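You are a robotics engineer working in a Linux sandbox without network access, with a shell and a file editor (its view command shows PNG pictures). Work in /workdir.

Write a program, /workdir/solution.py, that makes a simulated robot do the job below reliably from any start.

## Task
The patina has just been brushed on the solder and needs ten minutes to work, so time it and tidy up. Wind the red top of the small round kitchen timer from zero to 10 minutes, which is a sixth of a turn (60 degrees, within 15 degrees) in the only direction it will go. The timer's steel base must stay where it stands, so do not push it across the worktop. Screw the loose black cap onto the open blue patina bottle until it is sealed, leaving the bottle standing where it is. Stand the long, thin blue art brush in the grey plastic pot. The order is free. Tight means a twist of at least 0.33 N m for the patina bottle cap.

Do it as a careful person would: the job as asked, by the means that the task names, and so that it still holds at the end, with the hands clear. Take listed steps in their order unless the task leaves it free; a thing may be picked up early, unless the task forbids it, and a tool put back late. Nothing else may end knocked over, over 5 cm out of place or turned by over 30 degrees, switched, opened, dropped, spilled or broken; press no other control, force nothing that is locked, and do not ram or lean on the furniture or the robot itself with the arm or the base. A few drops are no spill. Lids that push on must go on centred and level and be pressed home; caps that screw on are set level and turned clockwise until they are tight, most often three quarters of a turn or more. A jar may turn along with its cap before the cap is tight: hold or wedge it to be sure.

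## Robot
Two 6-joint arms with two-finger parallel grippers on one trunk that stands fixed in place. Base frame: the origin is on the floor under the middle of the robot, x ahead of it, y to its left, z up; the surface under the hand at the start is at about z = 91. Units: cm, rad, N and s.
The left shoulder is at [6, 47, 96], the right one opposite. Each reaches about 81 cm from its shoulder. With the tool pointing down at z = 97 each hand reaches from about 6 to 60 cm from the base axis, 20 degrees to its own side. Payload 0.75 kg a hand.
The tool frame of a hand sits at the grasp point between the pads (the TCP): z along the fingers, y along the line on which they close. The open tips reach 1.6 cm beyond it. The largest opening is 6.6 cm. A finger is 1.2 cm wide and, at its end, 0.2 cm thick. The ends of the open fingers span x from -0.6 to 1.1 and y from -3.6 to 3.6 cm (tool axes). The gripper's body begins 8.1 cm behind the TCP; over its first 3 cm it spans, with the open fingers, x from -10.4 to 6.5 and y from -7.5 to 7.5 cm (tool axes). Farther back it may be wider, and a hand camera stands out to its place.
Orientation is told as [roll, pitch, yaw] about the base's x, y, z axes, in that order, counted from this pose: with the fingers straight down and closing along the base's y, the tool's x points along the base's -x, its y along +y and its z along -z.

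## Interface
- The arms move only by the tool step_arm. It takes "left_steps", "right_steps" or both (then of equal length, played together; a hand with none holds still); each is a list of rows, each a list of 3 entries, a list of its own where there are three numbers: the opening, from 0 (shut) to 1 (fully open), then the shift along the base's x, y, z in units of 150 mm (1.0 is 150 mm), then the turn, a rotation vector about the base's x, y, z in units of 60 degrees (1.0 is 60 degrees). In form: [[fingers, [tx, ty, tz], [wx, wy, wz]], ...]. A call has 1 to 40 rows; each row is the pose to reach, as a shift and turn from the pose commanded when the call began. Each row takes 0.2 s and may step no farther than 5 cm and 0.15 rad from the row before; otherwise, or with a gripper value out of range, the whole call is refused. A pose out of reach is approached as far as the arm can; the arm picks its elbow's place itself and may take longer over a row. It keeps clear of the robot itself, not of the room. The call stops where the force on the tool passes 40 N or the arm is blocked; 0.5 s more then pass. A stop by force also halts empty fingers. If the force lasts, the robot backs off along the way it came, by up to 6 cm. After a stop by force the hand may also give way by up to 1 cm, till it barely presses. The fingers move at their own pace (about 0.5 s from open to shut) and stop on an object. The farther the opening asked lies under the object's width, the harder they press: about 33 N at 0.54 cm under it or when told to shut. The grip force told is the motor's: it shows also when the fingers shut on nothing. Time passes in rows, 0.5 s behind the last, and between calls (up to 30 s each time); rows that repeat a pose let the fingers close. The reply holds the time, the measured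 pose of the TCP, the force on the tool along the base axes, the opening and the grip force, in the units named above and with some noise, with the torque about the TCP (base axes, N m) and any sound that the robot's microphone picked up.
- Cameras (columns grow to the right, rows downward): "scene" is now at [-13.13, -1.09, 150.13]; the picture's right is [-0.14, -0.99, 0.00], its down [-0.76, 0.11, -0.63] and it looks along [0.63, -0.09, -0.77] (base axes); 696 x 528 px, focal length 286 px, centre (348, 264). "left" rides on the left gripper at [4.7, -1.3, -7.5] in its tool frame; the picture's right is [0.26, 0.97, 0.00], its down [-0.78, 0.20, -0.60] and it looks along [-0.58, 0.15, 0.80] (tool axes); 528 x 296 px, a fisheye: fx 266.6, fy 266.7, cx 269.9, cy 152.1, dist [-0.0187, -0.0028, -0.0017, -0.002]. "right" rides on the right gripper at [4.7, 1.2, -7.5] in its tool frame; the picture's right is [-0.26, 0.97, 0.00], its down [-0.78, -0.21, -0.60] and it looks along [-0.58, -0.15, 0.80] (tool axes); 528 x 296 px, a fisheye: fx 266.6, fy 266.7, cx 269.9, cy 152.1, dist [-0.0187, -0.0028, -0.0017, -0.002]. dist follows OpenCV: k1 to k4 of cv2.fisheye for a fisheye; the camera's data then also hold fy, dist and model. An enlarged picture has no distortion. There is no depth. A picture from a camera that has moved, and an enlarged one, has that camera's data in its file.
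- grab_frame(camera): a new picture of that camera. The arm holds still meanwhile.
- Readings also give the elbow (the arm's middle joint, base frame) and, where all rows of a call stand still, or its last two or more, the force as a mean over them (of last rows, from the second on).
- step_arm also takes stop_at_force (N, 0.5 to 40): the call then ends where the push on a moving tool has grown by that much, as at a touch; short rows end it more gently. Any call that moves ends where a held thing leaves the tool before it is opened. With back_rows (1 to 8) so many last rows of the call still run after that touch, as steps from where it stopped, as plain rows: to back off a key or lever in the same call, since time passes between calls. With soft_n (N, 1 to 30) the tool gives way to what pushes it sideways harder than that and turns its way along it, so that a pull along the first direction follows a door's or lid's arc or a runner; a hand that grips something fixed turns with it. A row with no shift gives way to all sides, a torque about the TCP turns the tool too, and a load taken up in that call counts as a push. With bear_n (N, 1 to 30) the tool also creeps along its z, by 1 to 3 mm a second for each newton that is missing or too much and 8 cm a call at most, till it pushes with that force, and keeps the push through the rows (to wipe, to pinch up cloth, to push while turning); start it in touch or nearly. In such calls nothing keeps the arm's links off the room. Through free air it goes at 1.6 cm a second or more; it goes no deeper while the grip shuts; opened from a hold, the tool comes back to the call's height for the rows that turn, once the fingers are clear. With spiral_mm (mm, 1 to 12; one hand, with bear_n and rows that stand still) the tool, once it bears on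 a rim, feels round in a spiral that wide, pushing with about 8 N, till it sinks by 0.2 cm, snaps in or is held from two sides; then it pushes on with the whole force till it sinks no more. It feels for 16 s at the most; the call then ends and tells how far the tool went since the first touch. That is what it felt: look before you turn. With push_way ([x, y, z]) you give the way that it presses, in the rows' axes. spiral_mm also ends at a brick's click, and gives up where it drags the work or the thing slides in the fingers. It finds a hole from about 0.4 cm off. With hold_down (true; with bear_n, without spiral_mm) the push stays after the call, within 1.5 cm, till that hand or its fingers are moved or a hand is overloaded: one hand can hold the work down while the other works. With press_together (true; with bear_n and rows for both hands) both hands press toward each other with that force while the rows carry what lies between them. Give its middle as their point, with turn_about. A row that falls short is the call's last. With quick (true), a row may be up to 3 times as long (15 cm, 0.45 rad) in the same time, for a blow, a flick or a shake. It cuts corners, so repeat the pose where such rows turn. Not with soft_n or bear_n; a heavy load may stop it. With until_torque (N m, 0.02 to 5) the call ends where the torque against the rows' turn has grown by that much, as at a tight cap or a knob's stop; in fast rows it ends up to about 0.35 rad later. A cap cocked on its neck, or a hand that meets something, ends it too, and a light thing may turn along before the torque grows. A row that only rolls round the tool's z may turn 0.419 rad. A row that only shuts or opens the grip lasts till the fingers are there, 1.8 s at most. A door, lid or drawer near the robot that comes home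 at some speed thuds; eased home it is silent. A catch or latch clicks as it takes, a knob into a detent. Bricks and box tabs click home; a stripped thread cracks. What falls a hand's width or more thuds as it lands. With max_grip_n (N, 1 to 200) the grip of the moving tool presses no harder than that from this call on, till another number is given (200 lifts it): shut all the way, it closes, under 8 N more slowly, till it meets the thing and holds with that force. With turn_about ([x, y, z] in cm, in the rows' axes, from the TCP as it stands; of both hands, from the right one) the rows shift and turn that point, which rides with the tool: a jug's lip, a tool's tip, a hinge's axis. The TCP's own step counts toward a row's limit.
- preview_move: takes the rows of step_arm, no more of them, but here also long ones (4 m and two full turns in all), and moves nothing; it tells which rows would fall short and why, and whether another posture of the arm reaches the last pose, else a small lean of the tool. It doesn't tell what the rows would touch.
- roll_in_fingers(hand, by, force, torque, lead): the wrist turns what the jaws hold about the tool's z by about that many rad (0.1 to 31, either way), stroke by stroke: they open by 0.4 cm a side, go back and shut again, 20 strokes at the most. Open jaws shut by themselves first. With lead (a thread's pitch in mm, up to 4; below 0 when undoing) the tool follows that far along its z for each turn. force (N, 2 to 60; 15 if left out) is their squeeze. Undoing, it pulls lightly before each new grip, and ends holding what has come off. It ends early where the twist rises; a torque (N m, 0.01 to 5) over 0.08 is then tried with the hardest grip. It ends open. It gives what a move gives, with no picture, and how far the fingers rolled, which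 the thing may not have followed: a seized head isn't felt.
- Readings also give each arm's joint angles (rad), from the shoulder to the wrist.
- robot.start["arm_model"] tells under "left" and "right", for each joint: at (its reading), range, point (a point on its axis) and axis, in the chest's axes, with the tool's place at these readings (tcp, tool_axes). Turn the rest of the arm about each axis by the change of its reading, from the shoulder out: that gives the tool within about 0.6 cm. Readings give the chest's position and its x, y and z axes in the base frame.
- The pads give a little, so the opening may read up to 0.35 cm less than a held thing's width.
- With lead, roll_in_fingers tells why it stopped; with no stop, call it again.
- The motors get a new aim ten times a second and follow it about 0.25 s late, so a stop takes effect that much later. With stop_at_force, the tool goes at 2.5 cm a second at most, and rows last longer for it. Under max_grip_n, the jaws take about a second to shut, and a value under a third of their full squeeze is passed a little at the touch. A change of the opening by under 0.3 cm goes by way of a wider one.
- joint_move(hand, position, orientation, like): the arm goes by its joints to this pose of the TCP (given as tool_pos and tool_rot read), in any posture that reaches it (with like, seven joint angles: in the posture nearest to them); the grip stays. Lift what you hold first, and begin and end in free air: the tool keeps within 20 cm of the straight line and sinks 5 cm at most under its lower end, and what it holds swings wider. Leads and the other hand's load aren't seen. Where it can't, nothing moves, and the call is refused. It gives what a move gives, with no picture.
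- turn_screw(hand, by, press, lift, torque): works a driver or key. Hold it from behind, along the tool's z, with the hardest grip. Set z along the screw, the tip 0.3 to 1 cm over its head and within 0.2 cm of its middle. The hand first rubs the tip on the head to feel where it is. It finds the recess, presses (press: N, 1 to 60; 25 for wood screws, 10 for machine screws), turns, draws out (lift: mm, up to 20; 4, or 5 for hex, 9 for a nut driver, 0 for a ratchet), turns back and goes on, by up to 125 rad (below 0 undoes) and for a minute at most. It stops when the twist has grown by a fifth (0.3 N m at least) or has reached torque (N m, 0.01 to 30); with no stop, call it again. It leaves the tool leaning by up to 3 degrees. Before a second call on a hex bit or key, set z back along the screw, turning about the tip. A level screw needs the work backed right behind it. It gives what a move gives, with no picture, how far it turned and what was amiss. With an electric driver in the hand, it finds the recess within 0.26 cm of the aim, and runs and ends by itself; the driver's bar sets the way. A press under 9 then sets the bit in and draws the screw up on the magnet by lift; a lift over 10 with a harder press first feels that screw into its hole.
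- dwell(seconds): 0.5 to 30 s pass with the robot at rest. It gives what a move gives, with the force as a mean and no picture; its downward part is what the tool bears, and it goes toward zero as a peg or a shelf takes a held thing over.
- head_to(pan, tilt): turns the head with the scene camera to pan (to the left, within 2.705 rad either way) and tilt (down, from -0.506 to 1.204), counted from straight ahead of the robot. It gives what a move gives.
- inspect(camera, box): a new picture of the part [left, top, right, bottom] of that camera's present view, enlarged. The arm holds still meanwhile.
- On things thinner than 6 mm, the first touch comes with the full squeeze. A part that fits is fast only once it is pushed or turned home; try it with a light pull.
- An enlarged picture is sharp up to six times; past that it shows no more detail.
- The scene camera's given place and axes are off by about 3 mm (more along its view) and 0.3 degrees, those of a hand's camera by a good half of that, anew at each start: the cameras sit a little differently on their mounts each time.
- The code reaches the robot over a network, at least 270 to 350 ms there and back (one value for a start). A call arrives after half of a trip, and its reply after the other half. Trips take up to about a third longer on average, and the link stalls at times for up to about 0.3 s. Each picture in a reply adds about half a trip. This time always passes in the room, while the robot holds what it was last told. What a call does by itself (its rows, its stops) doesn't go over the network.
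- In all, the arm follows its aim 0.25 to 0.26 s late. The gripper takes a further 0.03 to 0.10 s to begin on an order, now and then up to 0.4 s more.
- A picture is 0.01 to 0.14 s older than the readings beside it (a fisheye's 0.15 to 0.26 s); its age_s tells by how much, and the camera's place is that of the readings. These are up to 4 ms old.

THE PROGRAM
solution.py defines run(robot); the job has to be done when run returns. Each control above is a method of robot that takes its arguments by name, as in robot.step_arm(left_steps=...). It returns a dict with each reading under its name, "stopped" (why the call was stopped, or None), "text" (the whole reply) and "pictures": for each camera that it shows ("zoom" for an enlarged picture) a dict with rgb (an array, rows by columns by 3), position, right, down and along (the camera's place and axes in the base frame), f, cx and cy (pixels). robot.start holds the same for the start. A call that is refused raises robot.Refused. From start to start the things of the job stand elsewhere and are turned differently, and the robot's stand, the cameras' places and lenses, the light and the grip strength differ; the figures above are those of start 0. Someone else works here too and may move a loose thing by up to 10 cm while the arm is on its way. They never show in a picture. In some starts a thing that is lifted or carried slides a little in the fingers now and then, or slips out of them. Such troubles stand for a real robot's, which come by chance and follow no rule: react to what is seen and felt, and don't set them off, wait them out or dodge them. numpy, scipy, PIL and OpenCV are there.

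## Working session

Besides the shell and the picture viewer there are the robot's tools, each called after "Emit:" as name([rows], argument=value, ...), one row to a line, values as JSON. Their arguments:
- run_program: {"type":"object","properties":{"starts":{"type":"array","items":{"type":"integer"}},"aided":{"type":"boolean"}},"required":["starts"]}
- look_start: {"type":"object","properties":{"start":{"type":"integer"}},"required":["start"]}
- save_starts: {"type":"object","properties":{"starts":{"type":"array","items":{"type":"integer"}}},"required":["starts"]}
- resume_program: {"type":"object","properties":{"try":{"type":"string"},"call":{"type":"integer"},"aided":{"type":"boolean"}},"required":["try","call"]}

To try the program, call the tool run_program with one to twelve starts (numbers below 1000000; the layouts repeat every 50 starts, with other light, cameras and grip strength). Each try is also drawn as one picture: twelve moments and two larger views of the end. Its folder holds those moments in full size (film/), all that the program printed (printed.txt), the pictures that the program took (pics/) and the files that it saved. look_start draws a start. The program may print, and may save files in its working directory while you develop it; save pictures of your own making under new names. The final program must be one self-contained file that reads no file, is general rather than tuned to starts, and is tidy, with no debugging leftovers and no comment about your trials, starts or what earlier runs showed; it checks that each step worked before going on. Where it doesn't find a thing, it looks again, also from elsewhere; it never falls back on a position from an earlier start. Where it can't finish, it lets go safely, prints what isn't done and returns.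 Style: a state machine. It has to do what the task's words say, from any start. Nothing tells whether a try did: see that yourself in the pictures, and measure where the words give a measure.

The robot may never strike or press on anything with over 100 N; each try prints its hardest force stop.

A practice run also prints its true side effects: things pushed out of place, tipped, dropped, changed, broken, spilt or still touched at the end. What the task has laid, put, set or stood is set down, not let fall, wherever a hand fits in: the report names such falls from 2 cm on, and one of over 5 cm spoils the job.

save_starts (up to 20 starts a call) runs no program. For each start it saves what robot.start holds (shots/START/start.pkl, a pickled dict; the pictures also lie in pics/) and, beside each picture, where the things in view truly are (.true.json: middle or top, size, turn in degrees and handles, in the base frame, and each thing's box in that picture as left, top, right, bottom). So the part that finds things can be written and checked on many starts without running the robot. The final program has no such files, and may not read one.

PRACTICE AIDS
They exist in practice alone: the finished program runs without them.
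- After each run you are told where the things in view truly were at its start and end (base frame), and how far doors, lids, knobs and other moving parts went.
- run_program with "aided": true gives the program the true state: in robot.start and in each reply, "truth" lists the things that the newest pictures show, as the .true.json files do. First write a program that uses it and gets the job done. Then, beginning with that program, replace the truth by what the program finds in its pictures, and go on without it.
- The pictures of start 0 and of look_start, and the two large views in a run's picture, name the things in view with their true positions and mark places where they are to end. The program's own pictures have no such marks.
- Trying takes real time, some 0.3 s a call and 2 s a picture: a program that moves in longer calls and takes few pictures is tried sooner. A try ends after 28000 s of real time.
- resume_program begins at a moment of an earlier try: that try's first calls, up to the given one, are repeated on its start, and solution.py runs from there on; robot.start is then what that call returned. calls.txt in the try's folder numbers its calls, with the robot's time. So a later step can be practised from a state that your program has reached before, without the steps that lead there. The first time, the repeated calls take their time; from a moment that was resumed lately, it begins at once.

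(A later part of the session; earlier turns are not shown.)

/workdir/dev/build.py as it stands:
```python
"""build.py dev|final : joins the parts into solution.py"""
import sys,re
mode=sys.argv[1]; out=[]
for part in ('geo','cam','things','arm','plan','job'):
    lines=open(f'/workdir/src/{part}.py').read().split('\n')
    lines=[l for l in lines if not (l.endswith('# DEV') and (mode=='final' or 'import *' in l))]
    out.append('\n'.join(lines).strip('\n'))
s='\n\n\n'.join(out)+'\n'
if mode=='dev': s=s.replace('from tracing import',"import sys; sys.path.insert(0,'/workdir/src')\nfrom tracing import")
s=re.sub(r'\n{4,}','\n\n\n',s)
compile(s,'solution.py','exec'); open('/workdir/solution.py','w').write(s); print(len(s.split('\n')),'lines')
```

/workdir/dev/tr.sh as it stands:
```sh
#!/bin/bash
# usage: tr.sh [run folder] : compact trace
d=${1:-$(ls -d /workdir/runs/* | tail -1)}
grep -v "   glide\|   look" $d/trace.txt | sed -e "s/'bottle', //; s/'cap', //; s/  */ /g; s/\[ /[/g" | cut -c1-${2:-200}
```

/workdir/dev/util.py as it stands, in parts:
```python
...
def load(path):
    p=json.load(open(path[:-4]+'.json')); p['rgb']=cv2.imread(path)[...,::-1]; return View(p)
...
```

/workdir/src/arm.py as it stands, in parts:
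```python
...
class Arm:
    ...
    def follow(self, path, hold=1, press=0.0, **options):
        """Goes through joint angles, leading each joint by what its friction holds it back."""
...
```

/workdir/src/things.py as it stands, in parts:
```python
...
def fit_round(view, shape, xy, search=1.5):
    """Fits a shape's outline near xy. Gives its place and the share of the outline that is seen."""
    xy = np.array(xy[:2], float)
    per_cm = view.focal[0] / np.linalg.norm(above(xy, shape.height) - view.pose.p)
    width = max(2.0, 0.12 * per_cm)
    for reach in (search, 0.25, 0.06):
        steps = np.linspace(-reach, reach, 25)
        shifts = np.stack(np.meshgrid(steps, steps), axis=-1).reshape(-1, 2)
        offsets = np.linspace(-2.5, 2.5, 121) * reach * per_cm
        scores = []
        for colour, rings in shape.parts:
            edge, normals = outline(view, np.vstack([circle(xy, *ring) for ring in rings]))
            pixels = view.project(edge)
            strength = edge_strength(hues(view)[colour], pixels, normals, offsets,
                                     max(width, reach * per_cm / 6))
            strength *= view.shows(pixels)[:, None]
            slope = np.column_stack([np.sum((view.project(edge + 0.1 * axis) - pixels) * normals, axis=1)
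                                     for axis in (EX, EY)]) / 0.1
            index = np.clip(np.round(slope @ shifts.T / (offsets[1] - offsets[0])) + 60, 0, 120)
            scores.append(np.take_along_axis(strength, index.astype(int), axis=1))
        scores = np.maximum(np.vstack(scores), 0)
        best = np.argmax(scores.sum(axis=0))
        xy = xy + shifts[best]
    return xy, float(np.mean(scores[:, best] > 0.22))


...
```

```bash
cd /workdir && sed -i 's/above(xy, shape.height)/above(xy, shape.parts[0][1][-1][1])/' src/things.py && python3 dev/build.py dev && python3 -m pyflakes solution.py; cat dev/fake.py dev/util.py dev/mont.py; ls runs | tail -5
```

```text
1688 lines
from util import *
from plan import *
from layouts import layout
class Fake:
    start=pickle.load(open('/workdir/shots/0/start.pkl','rb'))
def fake_rig(s,rig=Rig(Fake())):
    T=layout(s); rig.readings=dict(Fake.start)
    for h in SIDE: rig.readings[h+'_joint angles']=np.insert(postures(h,Pose([25,55*SIDE[h],120],DOWN))[0],2,0)
    X={k:np.array(T[n]['centre'][:2]) for k,n in {'timer':'kitchen timer','bottle':'patina bottle','cap':'patina bottle cap','pot':'brush pot'}.items()}
    rig.obstacles={k:(X[k],S.bulk) for k,S in (('timer',TIMER),('bottle',CAPPED_BOTTLE),('pot',POT))}
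    t=T['patina brush']; u=heading(np.radians(t['yaw'])); X['brush']=Brush(above(t['centre'],.45)-11.25*u,u)
    return rig,X
import sys,pickle,time,json,glob,os
sys.path.insert(0,'/workdir/src'); sys.path.insert(0,'/workdir/dev')
from things import *
np.set_printoptions(precision=2,suppress=True,linewidth=200,floatmode='fixed',sign=' ')
def load(path):
    p=json.load(open(path[:-4]+'.json')); p['rgb']=cv2.imread(path)[...,::-1]; return View(p)
def circ(xy,r,h,n=72):
    a=np.linspace(0,2*np.pi,n); return np.c_[xy[0]+r*np.cos(a),xy[1]+r*np.sin(a),np.full(n,91+h)]
def draw(v,curves,k=1,col=(0,255,0),crop=None):
    im=cv2.resize(v.rgb[...,::-1],None,fx=k,fy=k,interpolation=cv2.INTER_CUBIC); A=[]
    for c in curves:
        px=(v.project(c)+.5)*k-.5; A.append(px)
        for p in px: cv2.circle(im,tuple(np.round(np.clip(p,-1e4,1e4)*16).astype(int).tolist()),10,col,-1,cv2.LINE_AA,4)
    if crop:
        A=np.concatenate(A); lo=np.maximum(A.min(0)-crop,0).astype(int); hi=(A.max(0)+crop).astype(int); im=im[lo[1]:hi[1],lo[0]:hi[0]]
    return im
def mont(ims,cols,out='/workdir/pics/m1.png'):
    h=max(i.shape[0] for i in ims); w=max(i.shape[1] for i in ims); rows=(len(ims)+cols-1)//cols
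    M=np.zeros((rows*h,cols*w,3),np.uint8)
    for k,i in enumerate(ims):
        if i.ndim==2: i=np.dstack([i]*3)
        r,c=divmod(k,cols); M[r*h:r*h+i.shape[0],c*w:c*w+i.shape[1]]=i
    cv2.imwrite(out,M)
import sys,cv2,numpy as np
out=sys.argv[1]; cols=int(sys.argv[2]); sc=float(sys.argv[3])
ims=[cv2.imread(p) for p in sys.argv[4:]]
ims=[cv2.resize(i,None,fx=sc,fy=sc,interpolation=cv2.INTER_AREA if sc<1 else cv2.INTER_CUBIC) for i in ims]
h=max(i.shape[0] for i in ims); w=max(i.shape[1] for i in ims)
rows=(len(ims)+cols-1)//cols
M=np.zeros((rows*h,cols*w,3),np.uint8)
for k,i in enumerate(ims):
    r,c=divmod(k,cols); M[r*h:r*h+i.shape[0],c*w:c*w+i.shape[1]]=i
    cv2.putText(M,'/'.join(sys.argv[4+k].split('/')[-3:]).replace('pics/','')[:-4][-34:],(c*w+3,r*h+12),0,0.4,(0,255,255),1)
cv2.imwrite(out,M)
016_start1
016_start3
016_start4
017_start0
017_start1
python3.13: No module named pyflakes
```

Emit:
run_program(starts=[1], aided=true)

```text
start 1: the program ran to its end; ended at 286 s after 194 calls; force stops 0; side effects: none; picture: runs/018_start1/film.png
truly, at the start (base frame, cm): timer dial middle [43.3, 1.8, 95.8], turned to 0.0 degrees (shut 0.0, open 355.0); patina bottle middle [30.4, -15.2, 98.4], turned 90.0 degrees; patina brush middle [56.1, 40.3, 91.5], turned 178.0 degrees; brush pot top [33.9, 34.5, 91.4], turned 90.0 degrees; kitchen timer middle [43.3, 1.8, 92.7], turned -168.0 degrees; brush pot middle [33.9, 34.5, 96.0], turned 90.0 degrees; patina bottle cap middle [37.0, -25.0, 91.8], turned -90.0 degrees; heart suncatcher middle [54.3, 17.0, 91.2], turned -82.0 degrees; leaf suncatcher middle [56.9, 28.4, 91.2], turned -96.0 degrees; supply unit drawer middle [46.4, 13.0, 78.8], slid to 0.0 (shut 0.0, open 47.5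)
truly, at the end (base frame, cm): timer dial middle [43.4, 1.7, 95.8], turned to 59.7 degrees (shut 0.0, open 355.0); patina bottle middle [30.3, -14.6, 98.4], turned 44.0 degrees; patina brush middle [36.2, 32.5, 101.3], turned -39.0 degrees; brush pot top [33.9, 34.5, 91.4], turned 90.0 degrees; kitchen timer middle [43.4, 1.7, 92.7], turned -171.0 degrees; brush pot middle [33.9, 34.5, 96.0], turned 90.0 degrees; grinder switch middle [50.9, 74.4, 95.7], turned to -7.0 degrees (shut -7.0, open 7.0); patina bottle cap middle [30.3, -14.6, 105.4], turned 9.0 degrees
truly, parts that move: timer dial turns from 0 (shut) to 355 (open) degrees: 0 at the start, 0 to 61.1 on the way, 59.7 at the end; supply unit drawer slides from 0 (shut) to 475 (open) mm: 0 at the start, 0 to 0 on the way, 0 at the end; towel unit drawer slides from 0 (shut) to 475 (open) mm: 0 at the start, 0 to 0 on the way, 0 at the end; grinder switch turns from -7 (shut) to 7 (open) degrees: -7 at the start, -7 to -7 on the way, -7 at the end; spray trigger turns from 0 (shut) to 20 (open) degrees: -0 at the start, -0 to -0 on the way, -0 at the end; top tool unit drawer slides from 0 (shut) to 475 (open) mm: 0 at the start, 0 to 0 on the way, 0 at the end; light box power button slides from 0 (shut) to 2 (open) mm: -0 at the start, -0 to -0 on the way, -0 at the end
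```

```bash
cd /workdir && bash dev/tr.sh; cat runs/018_start1/printed.txt
```

```text
 0 0.0 STATE SURVEY []
 12 9.6 spot timer [42.5 2. ] [42.61 1.72] [1.0]
 13 9.6 spot pot [35.5 36. ] [33.23 34.3 ] [0.88]
 14 9.6 spot bottle [67. 8.5] [68.83 8.55] [0.07, 0.14]
 15 9.6 spot bottle [29. -15.] [29.45 -15.16] [0.84, 0.6]
 16 9.6 spot cap [36. -25.] [35.93 -24.85] [0.88]
 17 9.6 in pot 0.001 0.333
 17 9.6 survey {'timer': array([42.61, 1.72]), 'pot': array([33.23, 34.3 ]), 'bottle': array([29.45, -15.16]), 'cap': array([35.93, -24.85])} False (array([55.42, 40.09, 91.45]), array([-1. , 0.05, -0
 17 9.6 STATE PICK_CAP [('dial', [43.3, 1.8, 95.8], 0.0, None), ([30.4, -15.2, 98.4], 90.0, 0), ('brush', [56.1, 40.3, 91.5], 178.0, 0), ([37.0, -25.0, 91.8], -90.0, 0)]
 17 9.6 plan turn the cap right 0.0 [0.94 0.16 1.19 0. 1.8 0. ] tilt 0.0 {'cost': np.float64(0.0), 'tilt': 0.0, 'back': np.float64(2.8), 'onward': np.float64(2.8)}
 17 9.6 plan pick up the cap right 0.149 [0.63 0.09 1.75 0. 1.31 0.6 ] tilt 0.0 {'cost': np.float64(0.15)}
 23 24.5 sight cap [0.05 0.04] 0.688
 25 27.5 sight cap [0. -0.02] 0.75
 26 30.8 closed in [0.12 0.01 0.07]
 27 32.2 squeeze cap 2.96 23.7
 28 34.3 STATE SEAT_CAP [('dial', [43.3, 1.8, 95.8], 0.0, None), ([30.4, -15.2, 98.4], 90.0, 0), ('brush', [56.1, 40.3, 91.5], 178.0, 0), ([37.0, -25.0, 96.6], -90.0, 0)]
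 30 34.3 held [0.36 0. 1.28] [-0.14 3.58] 0.946 2.96
 30 34.3 plan set the cap on right -0.007 [0.94 0.17 1.16 -0.05 1.79 -0.02] tilt 0.002 {'cost': np.float64(-0.01), 'tilt': np.float64(-0.0), 'back': np.float64(2.8), 'onward': np.float64(2.8)}
 37 43.0 sight bottle [0.03 0.02] 0.547
 38 43.0 held [0.39 -0.02 1.26] [-0.14 -0.14] 0.946 2.96
 41 47.1 held [0.39 -0.02 1.3 ] [-0.14 -0.14] 0.914 2.96
 42 50.2 over [0.03 0.03 16.07] [([30.4, -15.2, 98.4], 90.0, 0), ([30.3, -15.2, 107.4], -39.0, 1)]
 43 53.4 lowered 0.0 [-0.03 -0.02 14.75] [-6.9 -7. -8.1] [([30.4, -15.2, 98.4], 90.0, 0), ([30.3, -15.3, 106.0], -39.0, 1)]
 45 60.1 screw 0.9 0.9 twist 0.092 [1.3 1.9 7.7] [-0.17 -0.07 0.02] 0.009 [([30.0, -15.3, 98.4], 76.0, 1), ([30.1, -15.3, 105.6], -90.0, 1)]
 46 64.9 screw 1.8 1.8 twist 0.018 [-2.8 -2.7 2. ] [-0.12 -0.02 -0.01] 0.008 [([30.1, -15.2, 98.4], 69.0, 1), ([30.2, -15.2, 105.6], -141.0, 1)]
 47 69.8 screw 2.6 2.6 twist 0.054 [-3.7 -3.7 2. ] [-0.01 -0.08 -0. ] 0.007 [([30.4, -15.2, 98.4], 56.0, 1), ([30.3, -15.3, 105.5], 173.0, 1)]
 53 78.8 capped? [29.51 -15.14] 0.38 0.812
 53 78.8 STATE HOLD_BOTTLE [('dial', [43.3, 1.8, 95.8], 0.0, None), ([30.5, -15.2, 98.4], 56.0, 0), ('brush', [56.1, 40.3, 91.5], 178.0, 0), ([30.5, -15.2, 105.5], 172.0, 0)]
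 57 84.8 plan hold the bottle left 0.162 [1.21 0.45 1.76 -0.03 -0.58 -0. ] tilt 1.5 {'cost': np.float64(0.16)}
 61 88.1 spot pot [31.5 21.5] [29.21 21.24] [0.17]
 62 88.1 spot pot [33.5 47.5] [30.08 47.14] [0.06]
 63 88.1 spot pot [36. 37.5] [33.28 34.3 ] [0.46]
 66 93.0 capped? [29.51 -15.14] 0.38 0.823
 66 93.0 side [-0.07 0.15] 0.375 -0.012
 70 103.1 squeeze bottle 4.87 7.3
 71 104.4 squeeze bottle 4.85 23.5
 72 104.4 capped? [29.69 -15.08] 0.354 0.781
 72 104.4 STATE TIGHTEN_CAP [('dial', [43.3, 1.8, 95.8], 0.0, None), ([30.5, -15.2, 98.4], 56.0, 1), ('brush', [56.1, 40.3, 91.5], 178.0, 0), ([30.6, -15.1, 105.5], 172.0, 1)]
 72 104.4 plan turn the cap right 0.002 [0.94 0.18 1.15 -0.04 1.79 -0.02] tilt 0.0 {'cost': np.float64(0.0), 'tilt': 0.0, 'back': np.float64(2.8), 'onward': np.float64(2.8)}
 77 108.7 spot pot [29.5 26.5] [33.64 27.47] [0.08]
 78 108.7 spot pot [36.5 36. ] [33.55 34.48] [0.42]
 79 108.7 spot pot [31. 45.5] [32.2 46.86] [0.21]
 81 112.9 sight bottle [0.01 0.1 ] 0.583
 83 116.0 sight bottle [-0.05 -0.05] 0.583
 84 119.4 closed in [-0.09 -0.04 -0.1 ]
 85 120.8 squeeze cap 2.97 23.6
 86 125.7 screw 0.9 0.9 twist 0.084 [0.1 1.3 2.9] [-0.16 -0.02 -0.08] 0.007 [([30.4, -15.2, 98.4], 56.0, 1), ([30.5, -15.2, 105.5], 121.0, 1)]
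 87 130.6 screw 1.8 1.8 twist 0.06 [-3.1 -1.8 0.2] [-0.14 0.06 -0.12] 0.008 [([30.5, -15.1, 98.4], 56.0, 1), ([30.5, -15.2, 105.4], 70.0, 1)]
 88 136.4 ! step_arm stopped in row 16 (right hand): the torque grew by the amount asked; the commanded pose is now the measured one ['stopped in row 16 (right hand): the torque grew by the amount ask
 88 136.4 screw 2.919 2.919 twist -0.154 [-0.3 -0.5 -0.2] [-0.03 0.06 -0.11] 0.0 [([30.4, -15.1, 98.4], 55.0, 1), ([30.4, -15.2, 105.4], 30.0, 1)]
 95 152.0 squeeze cap 2.89 24.1
 96 153.2 screw 0.449 2.949 twist 0.242 [5.7 9.9 10.8] [-0.28 0.25 0.81] 0.035 [([30.3, -14.8, 98.4], 47.0, 1), ([30.2, -14.9, 105.4], 12.0, 1)]
 97 154.6 screw 0.479 2.979 twist 0.57 [2.3 6.5 8.3] [-0.33 0.26 0.82] 0.05 [([30.2, -14.8, 98.4], 46.0, 1), ([30.2, -14.9, 105.4], 11.0, 1)]
103 164.5 STATE SURVEY [('dial', [43.3, 1.8, 95.8], 0.0, None), ([30.3, -14.6, 98.4], 44.0, 0), ('brush', [56.1, 40.3, 91.5], 178.0, 0), ([30.3, -14.6, 105.4], 9.0, 0)]
115 174.8 spot timer [42.5 2. ] [42.61 1.72] [1.0]
116 174.8 spot pot [35.5 36. ] [33.23 34.3 ] [0.85]
117 174.8 spot bottle [67. 8.5] [68.83 8.55] [0.07, 0.14]
118 174.8 spot bottle [28. -14.] [29.33 -14.52] [0.34, 0.67]
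119 174.8 in pot 0.001 0.334
119 174.8 survey {'timer': array([42.61, 1.72]), 'pot': array([33.23, 34.3 ]), 'bottle': array([29.33, -14.52])} True (array([55.42, 40.09, 91.45]), array([-1. , 0.05, -0. ]))
119 174.8 STATE PICK_BRUSH [('dial', [43.3, 1.8, 95.8], 0.0, None), ([30.3, -14.6, 98.4], 44.0, 0), ('brush', [56.1, 40.3, 91.5], 178.0, 0), ([30.3, -14.6, 105.4], 9.0, 0)]
119 174.8 plan pick up the brush left 0.04 [0.15 0.46 1.21 -0.03 1.47 0.09] tilt 0.0 {'cost': np.float64(0.04), 'distance': 13.5}
125 188.6 brush (array([-0.17, 0.02, 0. ]), np.float64(0.011871582344000826)) 1.0
127 191.6 brush (array([-0.18, 0.03, 0. ]), np.float64(0.010269362861555387)) 1.0
130 198.7 closed in [0.05 -0.13 0.25]
131 200.1 squeeze brush 0.79 24.1
132 202.2 STATE STAND_BRUSH [('dial', [43.3, 1.8, 95.8], 0.0, None), ([30.3, -14.6, 98.4], 44.0, 0), ('brush', [56.0, 40.2, 96.2], 178.0, 5)]
132 202.2 plan stand the brush in the pot left 0.039 [0.23 -0.7 2.25 0.79 0.54 2.25] tilt 1.235 {'cost': np.float64(0.04)}
139 212.4 held brush [-13.13 0.19 1.57] [-12.72 0.18 3.17] (array([33.25, 34.32]), 0.7291666666666666) [33.23 34.3 ] [('brush', [36.7, 32.3, 114.6], -38.0, 77)]
142 221.0 in [-0.04 -0.02 0.16] [('brush', [34.4, 34.1, 102.4], -37.0, 76), ('pot', [33.9, 34.5, 96.0], 90.0, 0)]
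144 224.5 STATE SURVEY [('dial', [43.3, 1.8, 95.8], 0.0, None), ([30.3, -14.6, 98.4], 44.0, 0), ('brush', [36.2, 32.5, 101.3], -39.0, 61), ([30.3, -14.6, 105.4], 9.0, 0)]
155 232.5 spot timer [42.5 2. ] [42.61 1.72] [1.0]
156 232.5 spot pot [30. 32.] [33.24 34.33] [0.79]
157 232.5 spot bottle [67. 8.5] [68.84 8.41] [0.07, 0.14]
158 232.5 spot bottle [28. -14.] [29.33 -14.52] [0.34, 0.67]
159 232.5 in pot 0.082 1.0
159 232.5 survey {'timer': array([42.61, 1.72]), 'pot': array([33.24, 34.33]), 'bottle': array([29.33, -14.52]), 'brush': array([33.24, 34.33])} True None
159 232.5 STATE WIND_TIMER [('dial', [43.3, 1.8, 95.8], 0.0, None), ([30.3, -14.6, 98.4], 44.0, 0), ('brush', [36.2, 32.5, 101.3], -39.0, 61), ([30.3, -14.6, 105.4], 9.0, 0)]
159 232.5 plan wind the timer right 1.805 [0.83 0.65 0.81 0.21 1.32 -0.68] tilt 0.42 {'cost': np.float64(1.81), 'angle': np.float64(1.08)}
167 248.0 sight timer [-0.13 0.14] 1.0
170 252.8 sight timer [0.01 -0.02] 0.979
173 260.2 closed in [-0.04 -0.16 -0.33]
174 261.7 squeeze timer 6.08 24.3
176 268.0 wound 62.113 [10.3 19.1 16.7] [-0.25 0.06 -0.04]
183 278.6 dial [(np.float64(63.5), np.float64(0.93)), (np.float64(3.0), np.float64(0.72)), (np.float64(33.0), np.float64(0.24))] None None
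183 278.6 dial 63.5 [('dial', [43.4, 1.7, 95.8], 60.4, None), ('timer', [43.4, 1.7, 92.7], -171.0, 0)]
183 278.6 STATE SURVEY [('dial', [43.4, 1.7, 95.8], 60.4, None), ([30.3, -14.6, 98.4], 44.0, 0), ('brush', [36.2, 32.5, 101.3], -39.0, 61), ([30.3, -14.6, 105.4], 9.0, 0)]
190 278.6 spot timer [42.5 2. ] [42.7 1.67] [1.0]
191 278.6 spot pot [30. 32.] [33.24 34.33] [0.79]
192 278.6 spot bottle [67. 8.5] [68.83 8.55] [0.07, 0.14]
193 278.6 spot bottle [28. -14.] [29.33 -14.52] [0.34, 0.67]
194 278.6 in pot 0.08 1.0
194 278.6 survey {'timer': array([42.7 , 1.67]), 'pot': array([33.24, 34.33]), 'bottle': array([29.33, -14.52]), 'brush': array([33.24, 34.33])} True None
194 278.6 STATE DONE [('dial', [43.4, 1.7, 95.8], 59.8, None), ([30.3, -14.6, 98.4], 44.0, 0), ('brush', [36.2, 32.5, 101.3], -39.0, 61), ([30.3, -14.6, 105.4], 9.0, 0)]
```

View /workdir/runs/018_start1/film.png

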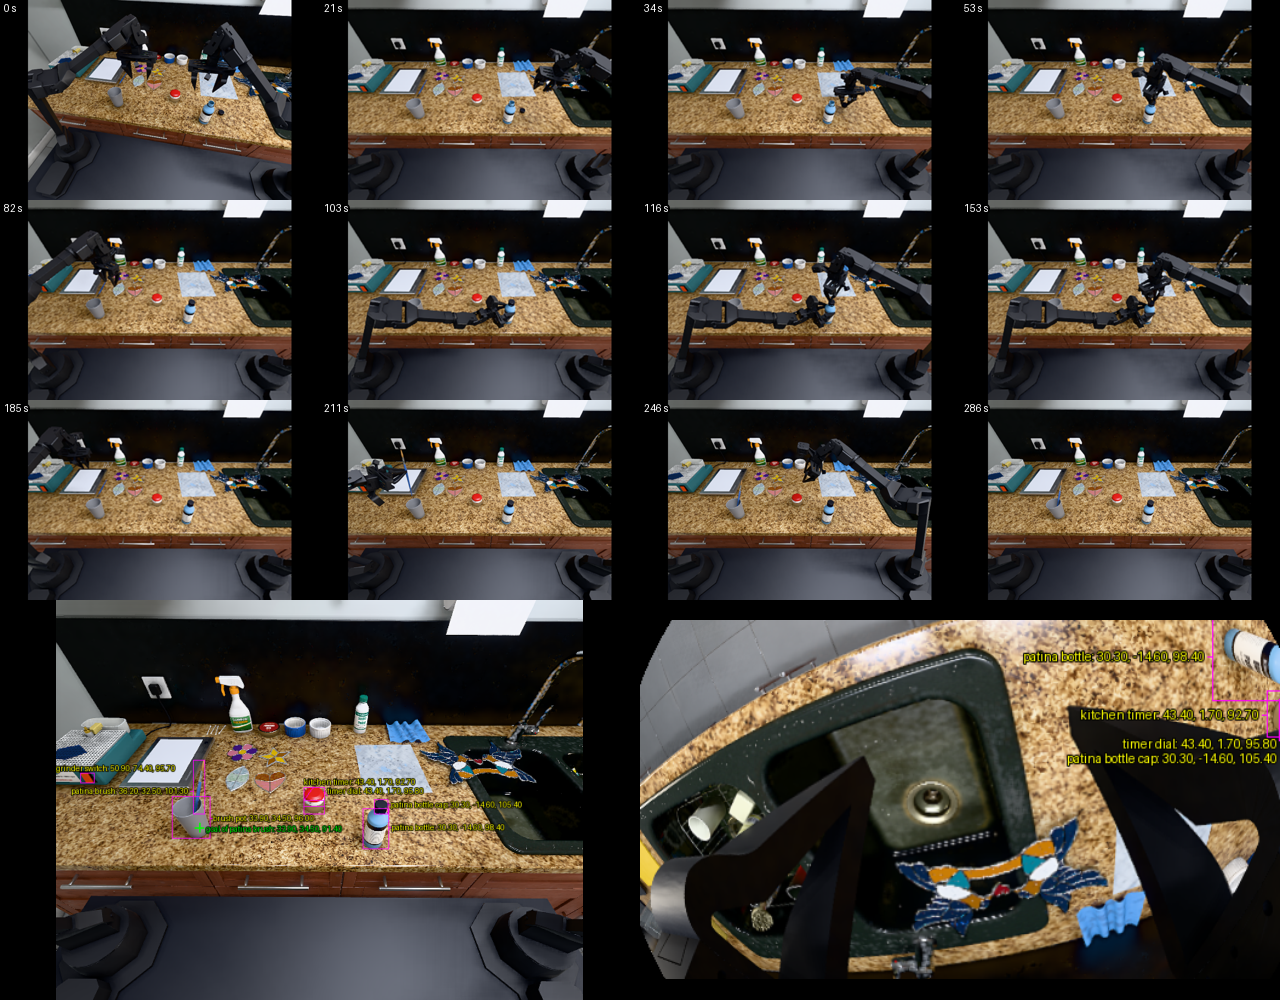

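```bash
cd /workdir && awk '$1>=84 && $1<=100' runs/018_start1/trace.txt | cut -c1-220; sed -n 84,100p runs/018_start1/calls.txt | cut -c1-200; python3 - <<'E'
import pickle,numpy as np
np.set_printoptions(precision=3,suppress=True,linewidth=200)
f=open('runs/018_start1/follow.pkl','rb'); L=[]
while True:
    try: L.append(pickle.load(f))
    except EOFError: break
for i,d in enumerate(L):
    if 24<i<38: print(i,d['hand'],len(d['path']),d['path'][-1],d['q']-d['path'][-1],d['F'],d['M'],d['press'])
E
```

```text
 84 119.4    glide right [ 2 -5  9 -2 -6  3] [ 1 -1  1  1 -1  1] [-0.09 -0.04 -0.1 ] F [2.8 3.9 1.9]
 84 119.4 closed in [-0.09 -0.04 -0.1 ]
 85 120.8 squeeze cap 2.97 23.6
 86 125.7    glide right [ 3 -1  6  1  0 -4] [-1 -1  1  0 -1  1] [-0.16 -0.02 -0.12] F [0.1 1.3 2.9]
 86 125.7 screw 0.9 0.9 twist 0.084 [0.1 1.3 2.9] [-0.16 -0.02 -0.08] 0.007 [('bottle', [30.4, -15.2, 98.4], 56.0, 1), ('cap', [30.5, -15.2, 105.5], 121.0, 1)]
 87 130.6    glide right [ 2  1  4  3 -3 -5] [-1 -1  1  0 -1  1] [-0.14  0.06 -0.16] F [-3.1 -1.8  0.2]
 87 130.6 screw 1.8 1.8 twist 0.06 [-3.1 -1.8  0.2] [-0.14  0.06 -0.12] 0.008 [('bottle', [30.5, -15.1, 98.4], 56.0, 1), ('cap', [30.5, -15.2, 105.4], 70.0, 1)]
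 88 136.4   ! step_arm stopped in row 16 (right hand): the torque grew by the amount asked; the commanded pose is now the measured one ['stopped in row 16 (right hand): the torque grew by the amount asked; the commanded 
 88 136.4    glide right [   2    1    3    3   -3 -217] [ 1 -1  1 -1  0  1] [-0.09  0.08 -0.16] F [-0.3 -0.5 -0.2]
 88 136.4 screw 2.919 2.919 twist -0.154 [-0.3 -0.5 -0.2] [-0.03  0.06 -0.11] 0.0 [('bottle', [30.4, -15.1, 98.4], 55.0, 1), ('cap', [30.4, -15.2, 105.4], 30.0, 1)]
 89 138.6    glide right [ 10   2   0  -2  -4 -32] [ 0 -1  0 -1  0  1] [-0.27  0.31 -0.05] F [ 3.  9. -2.]
 92 146.8    glide right [-10  10 -37  21  36 -17] [ 1  1 -1  1  1 -1] [0.05 0.03 0.67] F [-2.9 -3.  -4.2]
 93 148.7    glide right [ -7  10 -37  17  40 -16] [ 1 -1  1 -1 -1  1] [-0.01  0.01  0.7 ] F [2.8 4.5 0.9]
 94 150.5    glide right [ -7   8 -37  15  38 -14] [ 1 -1  1 -1 -1  1] [-0.02 -0.01  0.77] F [2.4 2.1 1.5]
 95 152.0 squeeze cap 2.89 24.1
 96 153.2    glide right [  0   7 -36  21  33 -33] [ 1 -1  1 -1 -1  1] [-0.28  0.25  0.81] F [ 5.7  9.9 10.8]
 96 153.2 screw 0.449 2.949 twist 0.242 [ 5.7  9.9 10.8] [-0.28  0.25  0.81] 0.035 [('bottle', [30.3, -14.8, 98.4], 47.0, 1), ('cap', [30.2, -14.9, 105.4], 12.0, 1)]
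 97 154.6    glide right [  0   1 -30  21  28 -48] [ 0 -1  1 -1 -1  1] [-0.33  0.26  0.81] F [2.3 6.5 8.3]
 97 154.6 screw 0.479 2.979 twist 0.57 [2.3 6.5 8.3] [-0.33  0.26  0.82] 0.05 [('bottle', [30.2, -14.8, 98.4], 46.0, 1), ('cap', [30.2, -14.9, 105.4], 11.0, 1)]
 98 155.8    glide right [  0   1 -31  22  28 -44] [ 0 -1  1 -1 -1  1] [-0.4   0.3   0.84] F [-0.6  3.7  1. ]
100 159.4    glide right [ -8   6 -40  14  35 -11] [-1  1 -1  0  1  0] [-0.01 -0.16  0.86] F [5.8 6.2 6.3]
84 119.4 s step_arm
85 120.8 s step_arm
86 125.7 s step_arm
87 130.6 s step_arm
88 136.4 s step_arm
89 138.6 s step_arm
90 139.9 s step_arm
91 145.0 s step_arm
92 146.8 s step_arm
93 148.7 s step_arm
94 150.5 s step_arm
95 152.0 s step_arm
96 153.2 s step_arm
97 154.6 s step_arm
98 155.8 s step_arm
99 157.3 s step_arm
100 159.4 s step_arm
25 right 5 [ 0.939  0.134  1.382 -0.045  1.608  2.898] [ 0.01   0.002  0.    -0.002 -0.004 -0.032] [ 3.  9. -2.] [-0.31  0.24  0.38] 0.0
26 right 22 [ 0.937  0.154  1.355 -0.045  1.615  0.396] [-0.01   0.01  -0.037  0.021  0.036 -0.017] [-2.9 -3.  -4.2] [ 0.37 -0.15  0.01] 0.0
27 right 1 [ 0.937  0.154  1.355 -0.045  1.615  0.396] [-0.007  0.01  -0.037  0.017  0.04  -0.016] [2.8 4.5 0.9] [-0.23  0.09 -0.04] 0.0
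28 right 1 [ 0.937  0.154  1.355 -0.045  1.615  0.396] [-0.007  0.008 -0.037  0.015  0.038 -0.014] [2.4 2.1 1.5] [-0.34  0.14 -0.02] 0.0
29 right 1 [ 0.937  0.154  1.355 -0.045  1.615  0.426] [-0.     0.007 -0.036  0.021  0.033 -0.033] [ 5.7  9.9 10.8] [-0.07  0.09  0.24] 5
30 right 1 [ 0.937  0.154  1.355 -0.045  1.614  0.456] [ 0.     0.001 -0.03   0.021  0.028 -0.048] [2.3 6.5 8.3] [ 0.   -0.11  0.57] 5
31 right 1 [ 0.937  0.154  1.356 -0.045  1.614  0.501] [ 0.     0.001 -0.031  0.022  0.028 -0.044] [-0.6  3.7  1. ] [0.05 0.05 0.46] 0.0
32 right 4 [ 0.928  0.186  1.12  -0.023  1.815  0.48 ] [-0.008  0.006 -0.04   0.014  0.035 -0.011] [5.8 6.2 6.3] [-0.32  0.19  0.01] 0.0
33 left 4 [ 1.207  0.453  1.76  -0.038 -0.564 -0.012] [ 0.003  0.01   0.003  0.003 -0.001 -0.012] [ 2.6 -7.3 -1.9] [0.3  0.13 0.07] 0.0
34 left 4 [ 1.21   0.268  1.763 -0.035 -0.565 -0.024] [ 0.003  0.001  0.003  0.009  0.001 -0.021] [ 5.1 -8.9  1.2] [-0.06 -0.02 -0.08] 0.0
35 left 7 [ 0.152  0.455  1.219 -0.033  1.46   0.093] [ 0.002 -0.005 -0.001 -0.     0.001  0.001] [ 9.  -0.8  3.2] [0.13 0.37 0.  ] 0.0
36 left 3 [ 0.151  0.467  1.267 -0.031  1.401  0.089] [ 0.001  0.002 -0.005  0.001  0.002 -0.005] [-6.   0.3 -4.2] [-0.18 -0.42 -0.01] 0.0
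37 left 5 [ 0.155  0.489  1.318 -0.038  1.332  0.096] [ 0.002 -0.006 -0.002 -0.     0.003  0.005] [-7.4  0.5 -1.6] [ 0.05 -0.04  0.03] 0.0
```

```bash
cd /workdir && cat > solution.py <<'E'
import numpy as np
def run(robot):
    def tr(r):
        robot_t=robot.grab_frame(camera='scene')
        return [(t['centre'],t['yaw']) for t in robot_t['truth'] if t['name'] in('patina bottle','patina bottle cap')]
    a=0
    for step in [0.3]+[0.05]*16+[0.1]*10:
        n=int(np.ceil(step/0.05))
        rows=[[0,[0,0,0],[0,0,-step*(i+1)/n/(np.pi/3)]] for i in range(n)]
        r=robot.step_arm(right_steps=rows); a+=step
        T={t['name']:t for t in r['truth']}
        b,c=T['patina bottle'],T['patina bottle cap']
        extra=[l for l in r['text'].split('\n') if not l.startswith(('t:','left','right','chest','head'))]
        print('%.2f'%a,r['right_moment'][2],r['left_moment'][2],r['right_ft_force'][2],b['yaw'],c['yaw'],(b['yaw']-c['yaw']-129)%360,c['centre'],r['right_gripper_width'],r['left_gripper_width'],extra)
E
```

```text
(no output)
```

Emit:
resume_program(try="018_start1", call=87, aided=true)

```text
start 1: the program ran to its end; ended at 162 s after 27 calls; force stops 0; side effects: patina bottle is still touched; patina bottle/cap is still touched; picture: runs/019_start1/film.png
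truly, at the start (base frame, cm): timer dial middle [43.3, 1.8, 95.8], turned to 0.0 degrees (shut 0.0, open 355.0); patina bottle middle [30.4, -15.2, 98.4], turned 90.0 degrees; patina brush middle [56.1, 40.3, 91.5], turned 178.0 degrees; brush pot top [33.9, 34.5, 91.4], turned 90.0 degrees; kitchen timer middle [43.3, 1.8, 92.7], turned -168.0 degrees; brush pot middle [33.9, 34.5, 96.0], turned 90.0 degrees; patina bottle cap middle [37.0, -25.0, 91.8], turned -90.0 degrees; heart suncatcher middle [54.3, 17.0, 91.2], turned -82.0 degrees; leaf suncatcher middle [56.9, 28.4, 91.2], turned -96.0 degrees; supply unit drawer middle [46.4, 13.0, 78.8], slid to 0.0 (shut 0.0, open 47.5)
truly, at the end (base frame, cm): timer dial middle [43.3, 1.8, 95.8], turned to 0.0 degrees (shut 0.0, open 355.0); patina bottle middle [30.4, -14.8, 98.7], turned 48.0 degrees; patina brush middle [56.1, 40.3, 91.5], turned 178.0 degrees; kitchen timer middle [43.3, 1.8, 92.7], turned -168.0 degrees; patina bottle cap middle [30.6, -15.0, 105.6], turned 9.0 degrees; towel unit drawer middle [46.4, -27.0, 78.8], slid to 0.0 (shut 0.0, open 47.5); stained paper towel middle [63.5, -25.5, 91.1], its own corners [[49.3, -14.5, 91.0], [49.9, -37.2, 91.1], [77.7, -36.5, 91.2], [77.1, -13.8, 91.1]], 100% lying open; supply unit drawer middle [46.4, 13.0, 78.8], slid to 0.0 (shut 0.0, open 47.5); heart suncatcher middle [54.3, 17.0, 91.2], turned -82.0 degrees
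truly, parts that move: timer dial turns from 0 (shut) to 355 (open) degrees: 0 at the start, 0 to 0 on the way, 0 at the end; supply unit drawer slides from 0 (shut) to 475 (open) mm: 0 at the start, 0 to 0 on the way, 0 at the end; towel unit drawer slides from 0 (shut) to 475 (open) mm: 0 at the start, 0 to 0 on the way, 0 at the end
0.30 0.08 -0.05 -0.1 56.0 53.0 234.0 [30.4, -15.2, 105.4] 2.95 4.81 []
0.35 0.05 -0.06 -1.3 56.0 50.0 237.0 [30.4, -15.2, 105.4] 2.95 4.81 []
0.40 0.07 -0.08 1.0 56.0 47.0 240.0 [30.4, -15.2, 105.4] 2.95 4.81 []
0.45 0.08 -0.08 -2.5 56.0 44.0 243.0 [30.4, -15.2, 105.4] 2.95 4.81 []
0.50 0.15 -0.18 -2.2 56.0 42.0 245.0 [30.4, -15.2, 105.4] 2.95 4.81 []
0.55 0.26 -0.27 -0.5 56.0 39.0 248.0 [30.4, -15.2, 105.4] 2.95 4.81 []
0.60 0.35 -0.25 0.8 56.0 37.0 250.0 [30.4, -15.2, 105.4] 2.95 4.81 []
0.65 0.37 -0.28 -5.5 56.0 34.0 253.0 [30.4, -15.2, 105.5] 2.95 4.81 []
0.70 0.5 -0.33 0.0 55.0 31.0 255.0 [30.4, -15.2, 105.5] 2.95 4.81 []
0.75 0.49 -0.41 -5.3 55.0 29.0 257.0 [30.4, -15.2, 105.5] 2.95 4.81 []
0.80 0.6 -0.5 -3.1 55.0 26.0 260.0 [30.3, -15.2, 105.5] 2.95 4.81 []
0.85 0.62 -0.52 -4.2 54.0 24.0 261.0 [30.3, -15.1, 105.5] 2.95 4.81 []
0.90 0.62 -0.6 0.0 53.0 22.0 262.0 [30.3, -15.1, 105.5] 2.95 4.8 []
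0.95 0.6 -0.51 -3.6 52.0 20.0 263.0 [30.3, -15.1, 105.5] 2.95 4.8 []
1.00 0.68 -0.54 -3.5 51.0 18.0 264.0 [30.2, -15.0, 105.5] 2.94 4.78 []
1.05 0.69 -0.63 0.6 51.0 15.0 267.0 [30.2, -15.0, 105.5] 2.94 4.78 []
1.10 0.7 -0.56 -5.0 50.0 13.0 268.0 [30.2, -15.0, 105.5] 2.94 4.78 []
1.20 0.66 -0.52 -4.9 50.0 11.0 270.0 [30.2, -15.0, 105.5] 2.95 4.78 []
1.30 0.78 -0.67 -4.8 50.0 11.0 270.0 [30.3, -14.9, 105.5] 2.9 4.78 []
1.40 0.47 -0.48 -4.1 49.0 10.0 270.0 [30.3, -14.9, 105.5] 2.89 4.75 []
1.50 0.51 -0.53 -0.4 49.0 10.0 270.0 [30.3, -14.9, 105.5] 2.9 4.75 []
1.60 0.45 -0.51 0.1 49.0 10.0 270.0 [30.3, -14.9, 105.5] 2.9 4.75 []
1.70 0.46 -0.51 -0.1 49.0 9.0 271.0 [30.4, -14.9, 105.6] 2.9 4.75 []
1.80 0.48 -0.57 -1.7 49.0 9.0 271.0 [30.4, -14.9, 105.6] 2.9 4.75 []
1.90 0.52 -0.52 -2.5 48.0 9.0 270.0 [30.5, -14.9, 105.6] 2.9 4.75 []
2.00 0.52 -0.6 -0.7 48.0 9.0 270.0 [30.6, -15.0, 105.6] 2.9 4.74 []
2.10 0.45 -0.55 -4.3 48.0 9.0 270.0 [30.6, -15.0, 105.6] 2.9 4.74 []
```

```bash
cd /workdir && cat $(ls -d runs/* | tail -1)/printed.txt
```

```text
0.30 0.08 -0.05 -0.1 56.0 53.0 234.0 [30.4, -15.2, 105.4] 2.95 4.81 []
0.35 0.05 -0.06 -1.3 56.0 50.0 237.0 [30.4, -15.2, 105.4] 2.95 4.81 []
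0.40 0.07 -0.08 1.0 56.0 47.0 240.0 [30.4, -15.2, 105.4] 2.95 4.81 []
0.45 0.08 -0.08 -2.5 56.0 44.0 243.0 [30.4, -15.2, 105.4] 2.95 4.81 []
0.50 0.15 -0.18 -2.2 56.0 42.0 245.0 [30.4, -15.2, 105.4] 2.95 4.81 []
0.55 0.26 -0.27 -0.5 56.0 39.0 248.0 [30.4, -15.2, 105.4] 2.95 4.81 []
0.60 0.35 -0.25 0.8 56.0 37.0 250.0 [30.4, -15.2, 105.4] 2.95 4.81 []
0.65 0.37 -0.28 -5.5 56.0 34.0 253.0 [30.4, -15.2, 105.5] 2.95 4.81 []
0.70 0.5 -0.33 0.0 55.0 31.0 255.0 [30.4, -15.2, 105.5] 2.95 4.81 []
0.75 0.49 -0.41 -5.3 55.0 29.0 257.0 [30.4, -15.2, 105.5] 2.95 4.81 []
0.80 0.6 -0.5 -3.1 55.0 26.0 260.0 [30.3, -15.2, 105.5] 2.95 4.81 []
0.85 0.62 -0.52 -4.2 54.0 24.0 261.0 [30.3, -15.1, 105.5] 2.95 4.81 []
0.90 0.62 -0.6 0.0 53.0 22.0 262.0 [30.3, -15.1, 105.5] 2.95 4.8 []
0.95 0.6 -0.51 -3.6 52.0 20.0 263.0 [30.3, -15.1, 105.5] 2.95 4.8 []
1.00 0.68 -0.54 -3.5 51.0 18.0 264.0 [30.2, -15.0, 105.5] 2.94 4.78 []
1.05 0.69 -0.63 0.6 51.0 15.0 267.0 [30.2, -15.0, 105.5] 2.94 4.78 []
1.10 0.7 -0.56 -5.0 50.0 13.0 268.0 [30.2, -15.0, 105.5] 2.94 4.78 []
1.20 0.66 -0.52 -4.9 50.0 11.0 270.0 [30.2, -15.0, 105.5] 2.95 4.78 []
1.30 0.78 -0.67 -4.8 50.0 11.0 270.0 [30.3, -14.9, 105.5] 2.9 4.78 []
1.40 0.47 -0.48 -4.1 49.0 10.0 270.0 [30.3, -14.9, 105.5] 2.89 4.75 []
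1.50 0.51 -0.53 -0.4 49.0 10.0 270.0 [30.3, -14.9, 105.5] 2.9 4.75 []
1.60 0.45 -0.51 0.1 49.0 10.0 270.0 [30.3, -14.9, 105.5] 2.9 4.75 []
1.70 0.46 -0.51 -0.1 49.0 9.0 271.0 [30.4, -14.9, 105.6] 2.9 4.75 []
1.80 0.48 -0.57 -1.7 49.0 9.0 271.0 [30.4, -14.9, 105.6] 2.9 4.75 []
1.90 0.52 -0.52 -2.5 48.0 9.0 270.0 [30.5, -14.9, 105.6] 2.9 4.75 []
2.00 0.52 -0.6 -0.7 48.0 9.0 270.0 [30.6, -15.0, 105.6] 2.9 4.74 []
2.10 0.45 -0.55 -4.3 48.0 9.0 270.0 [30.6, -15.0, 105.6] 2.9 4.74 []
```

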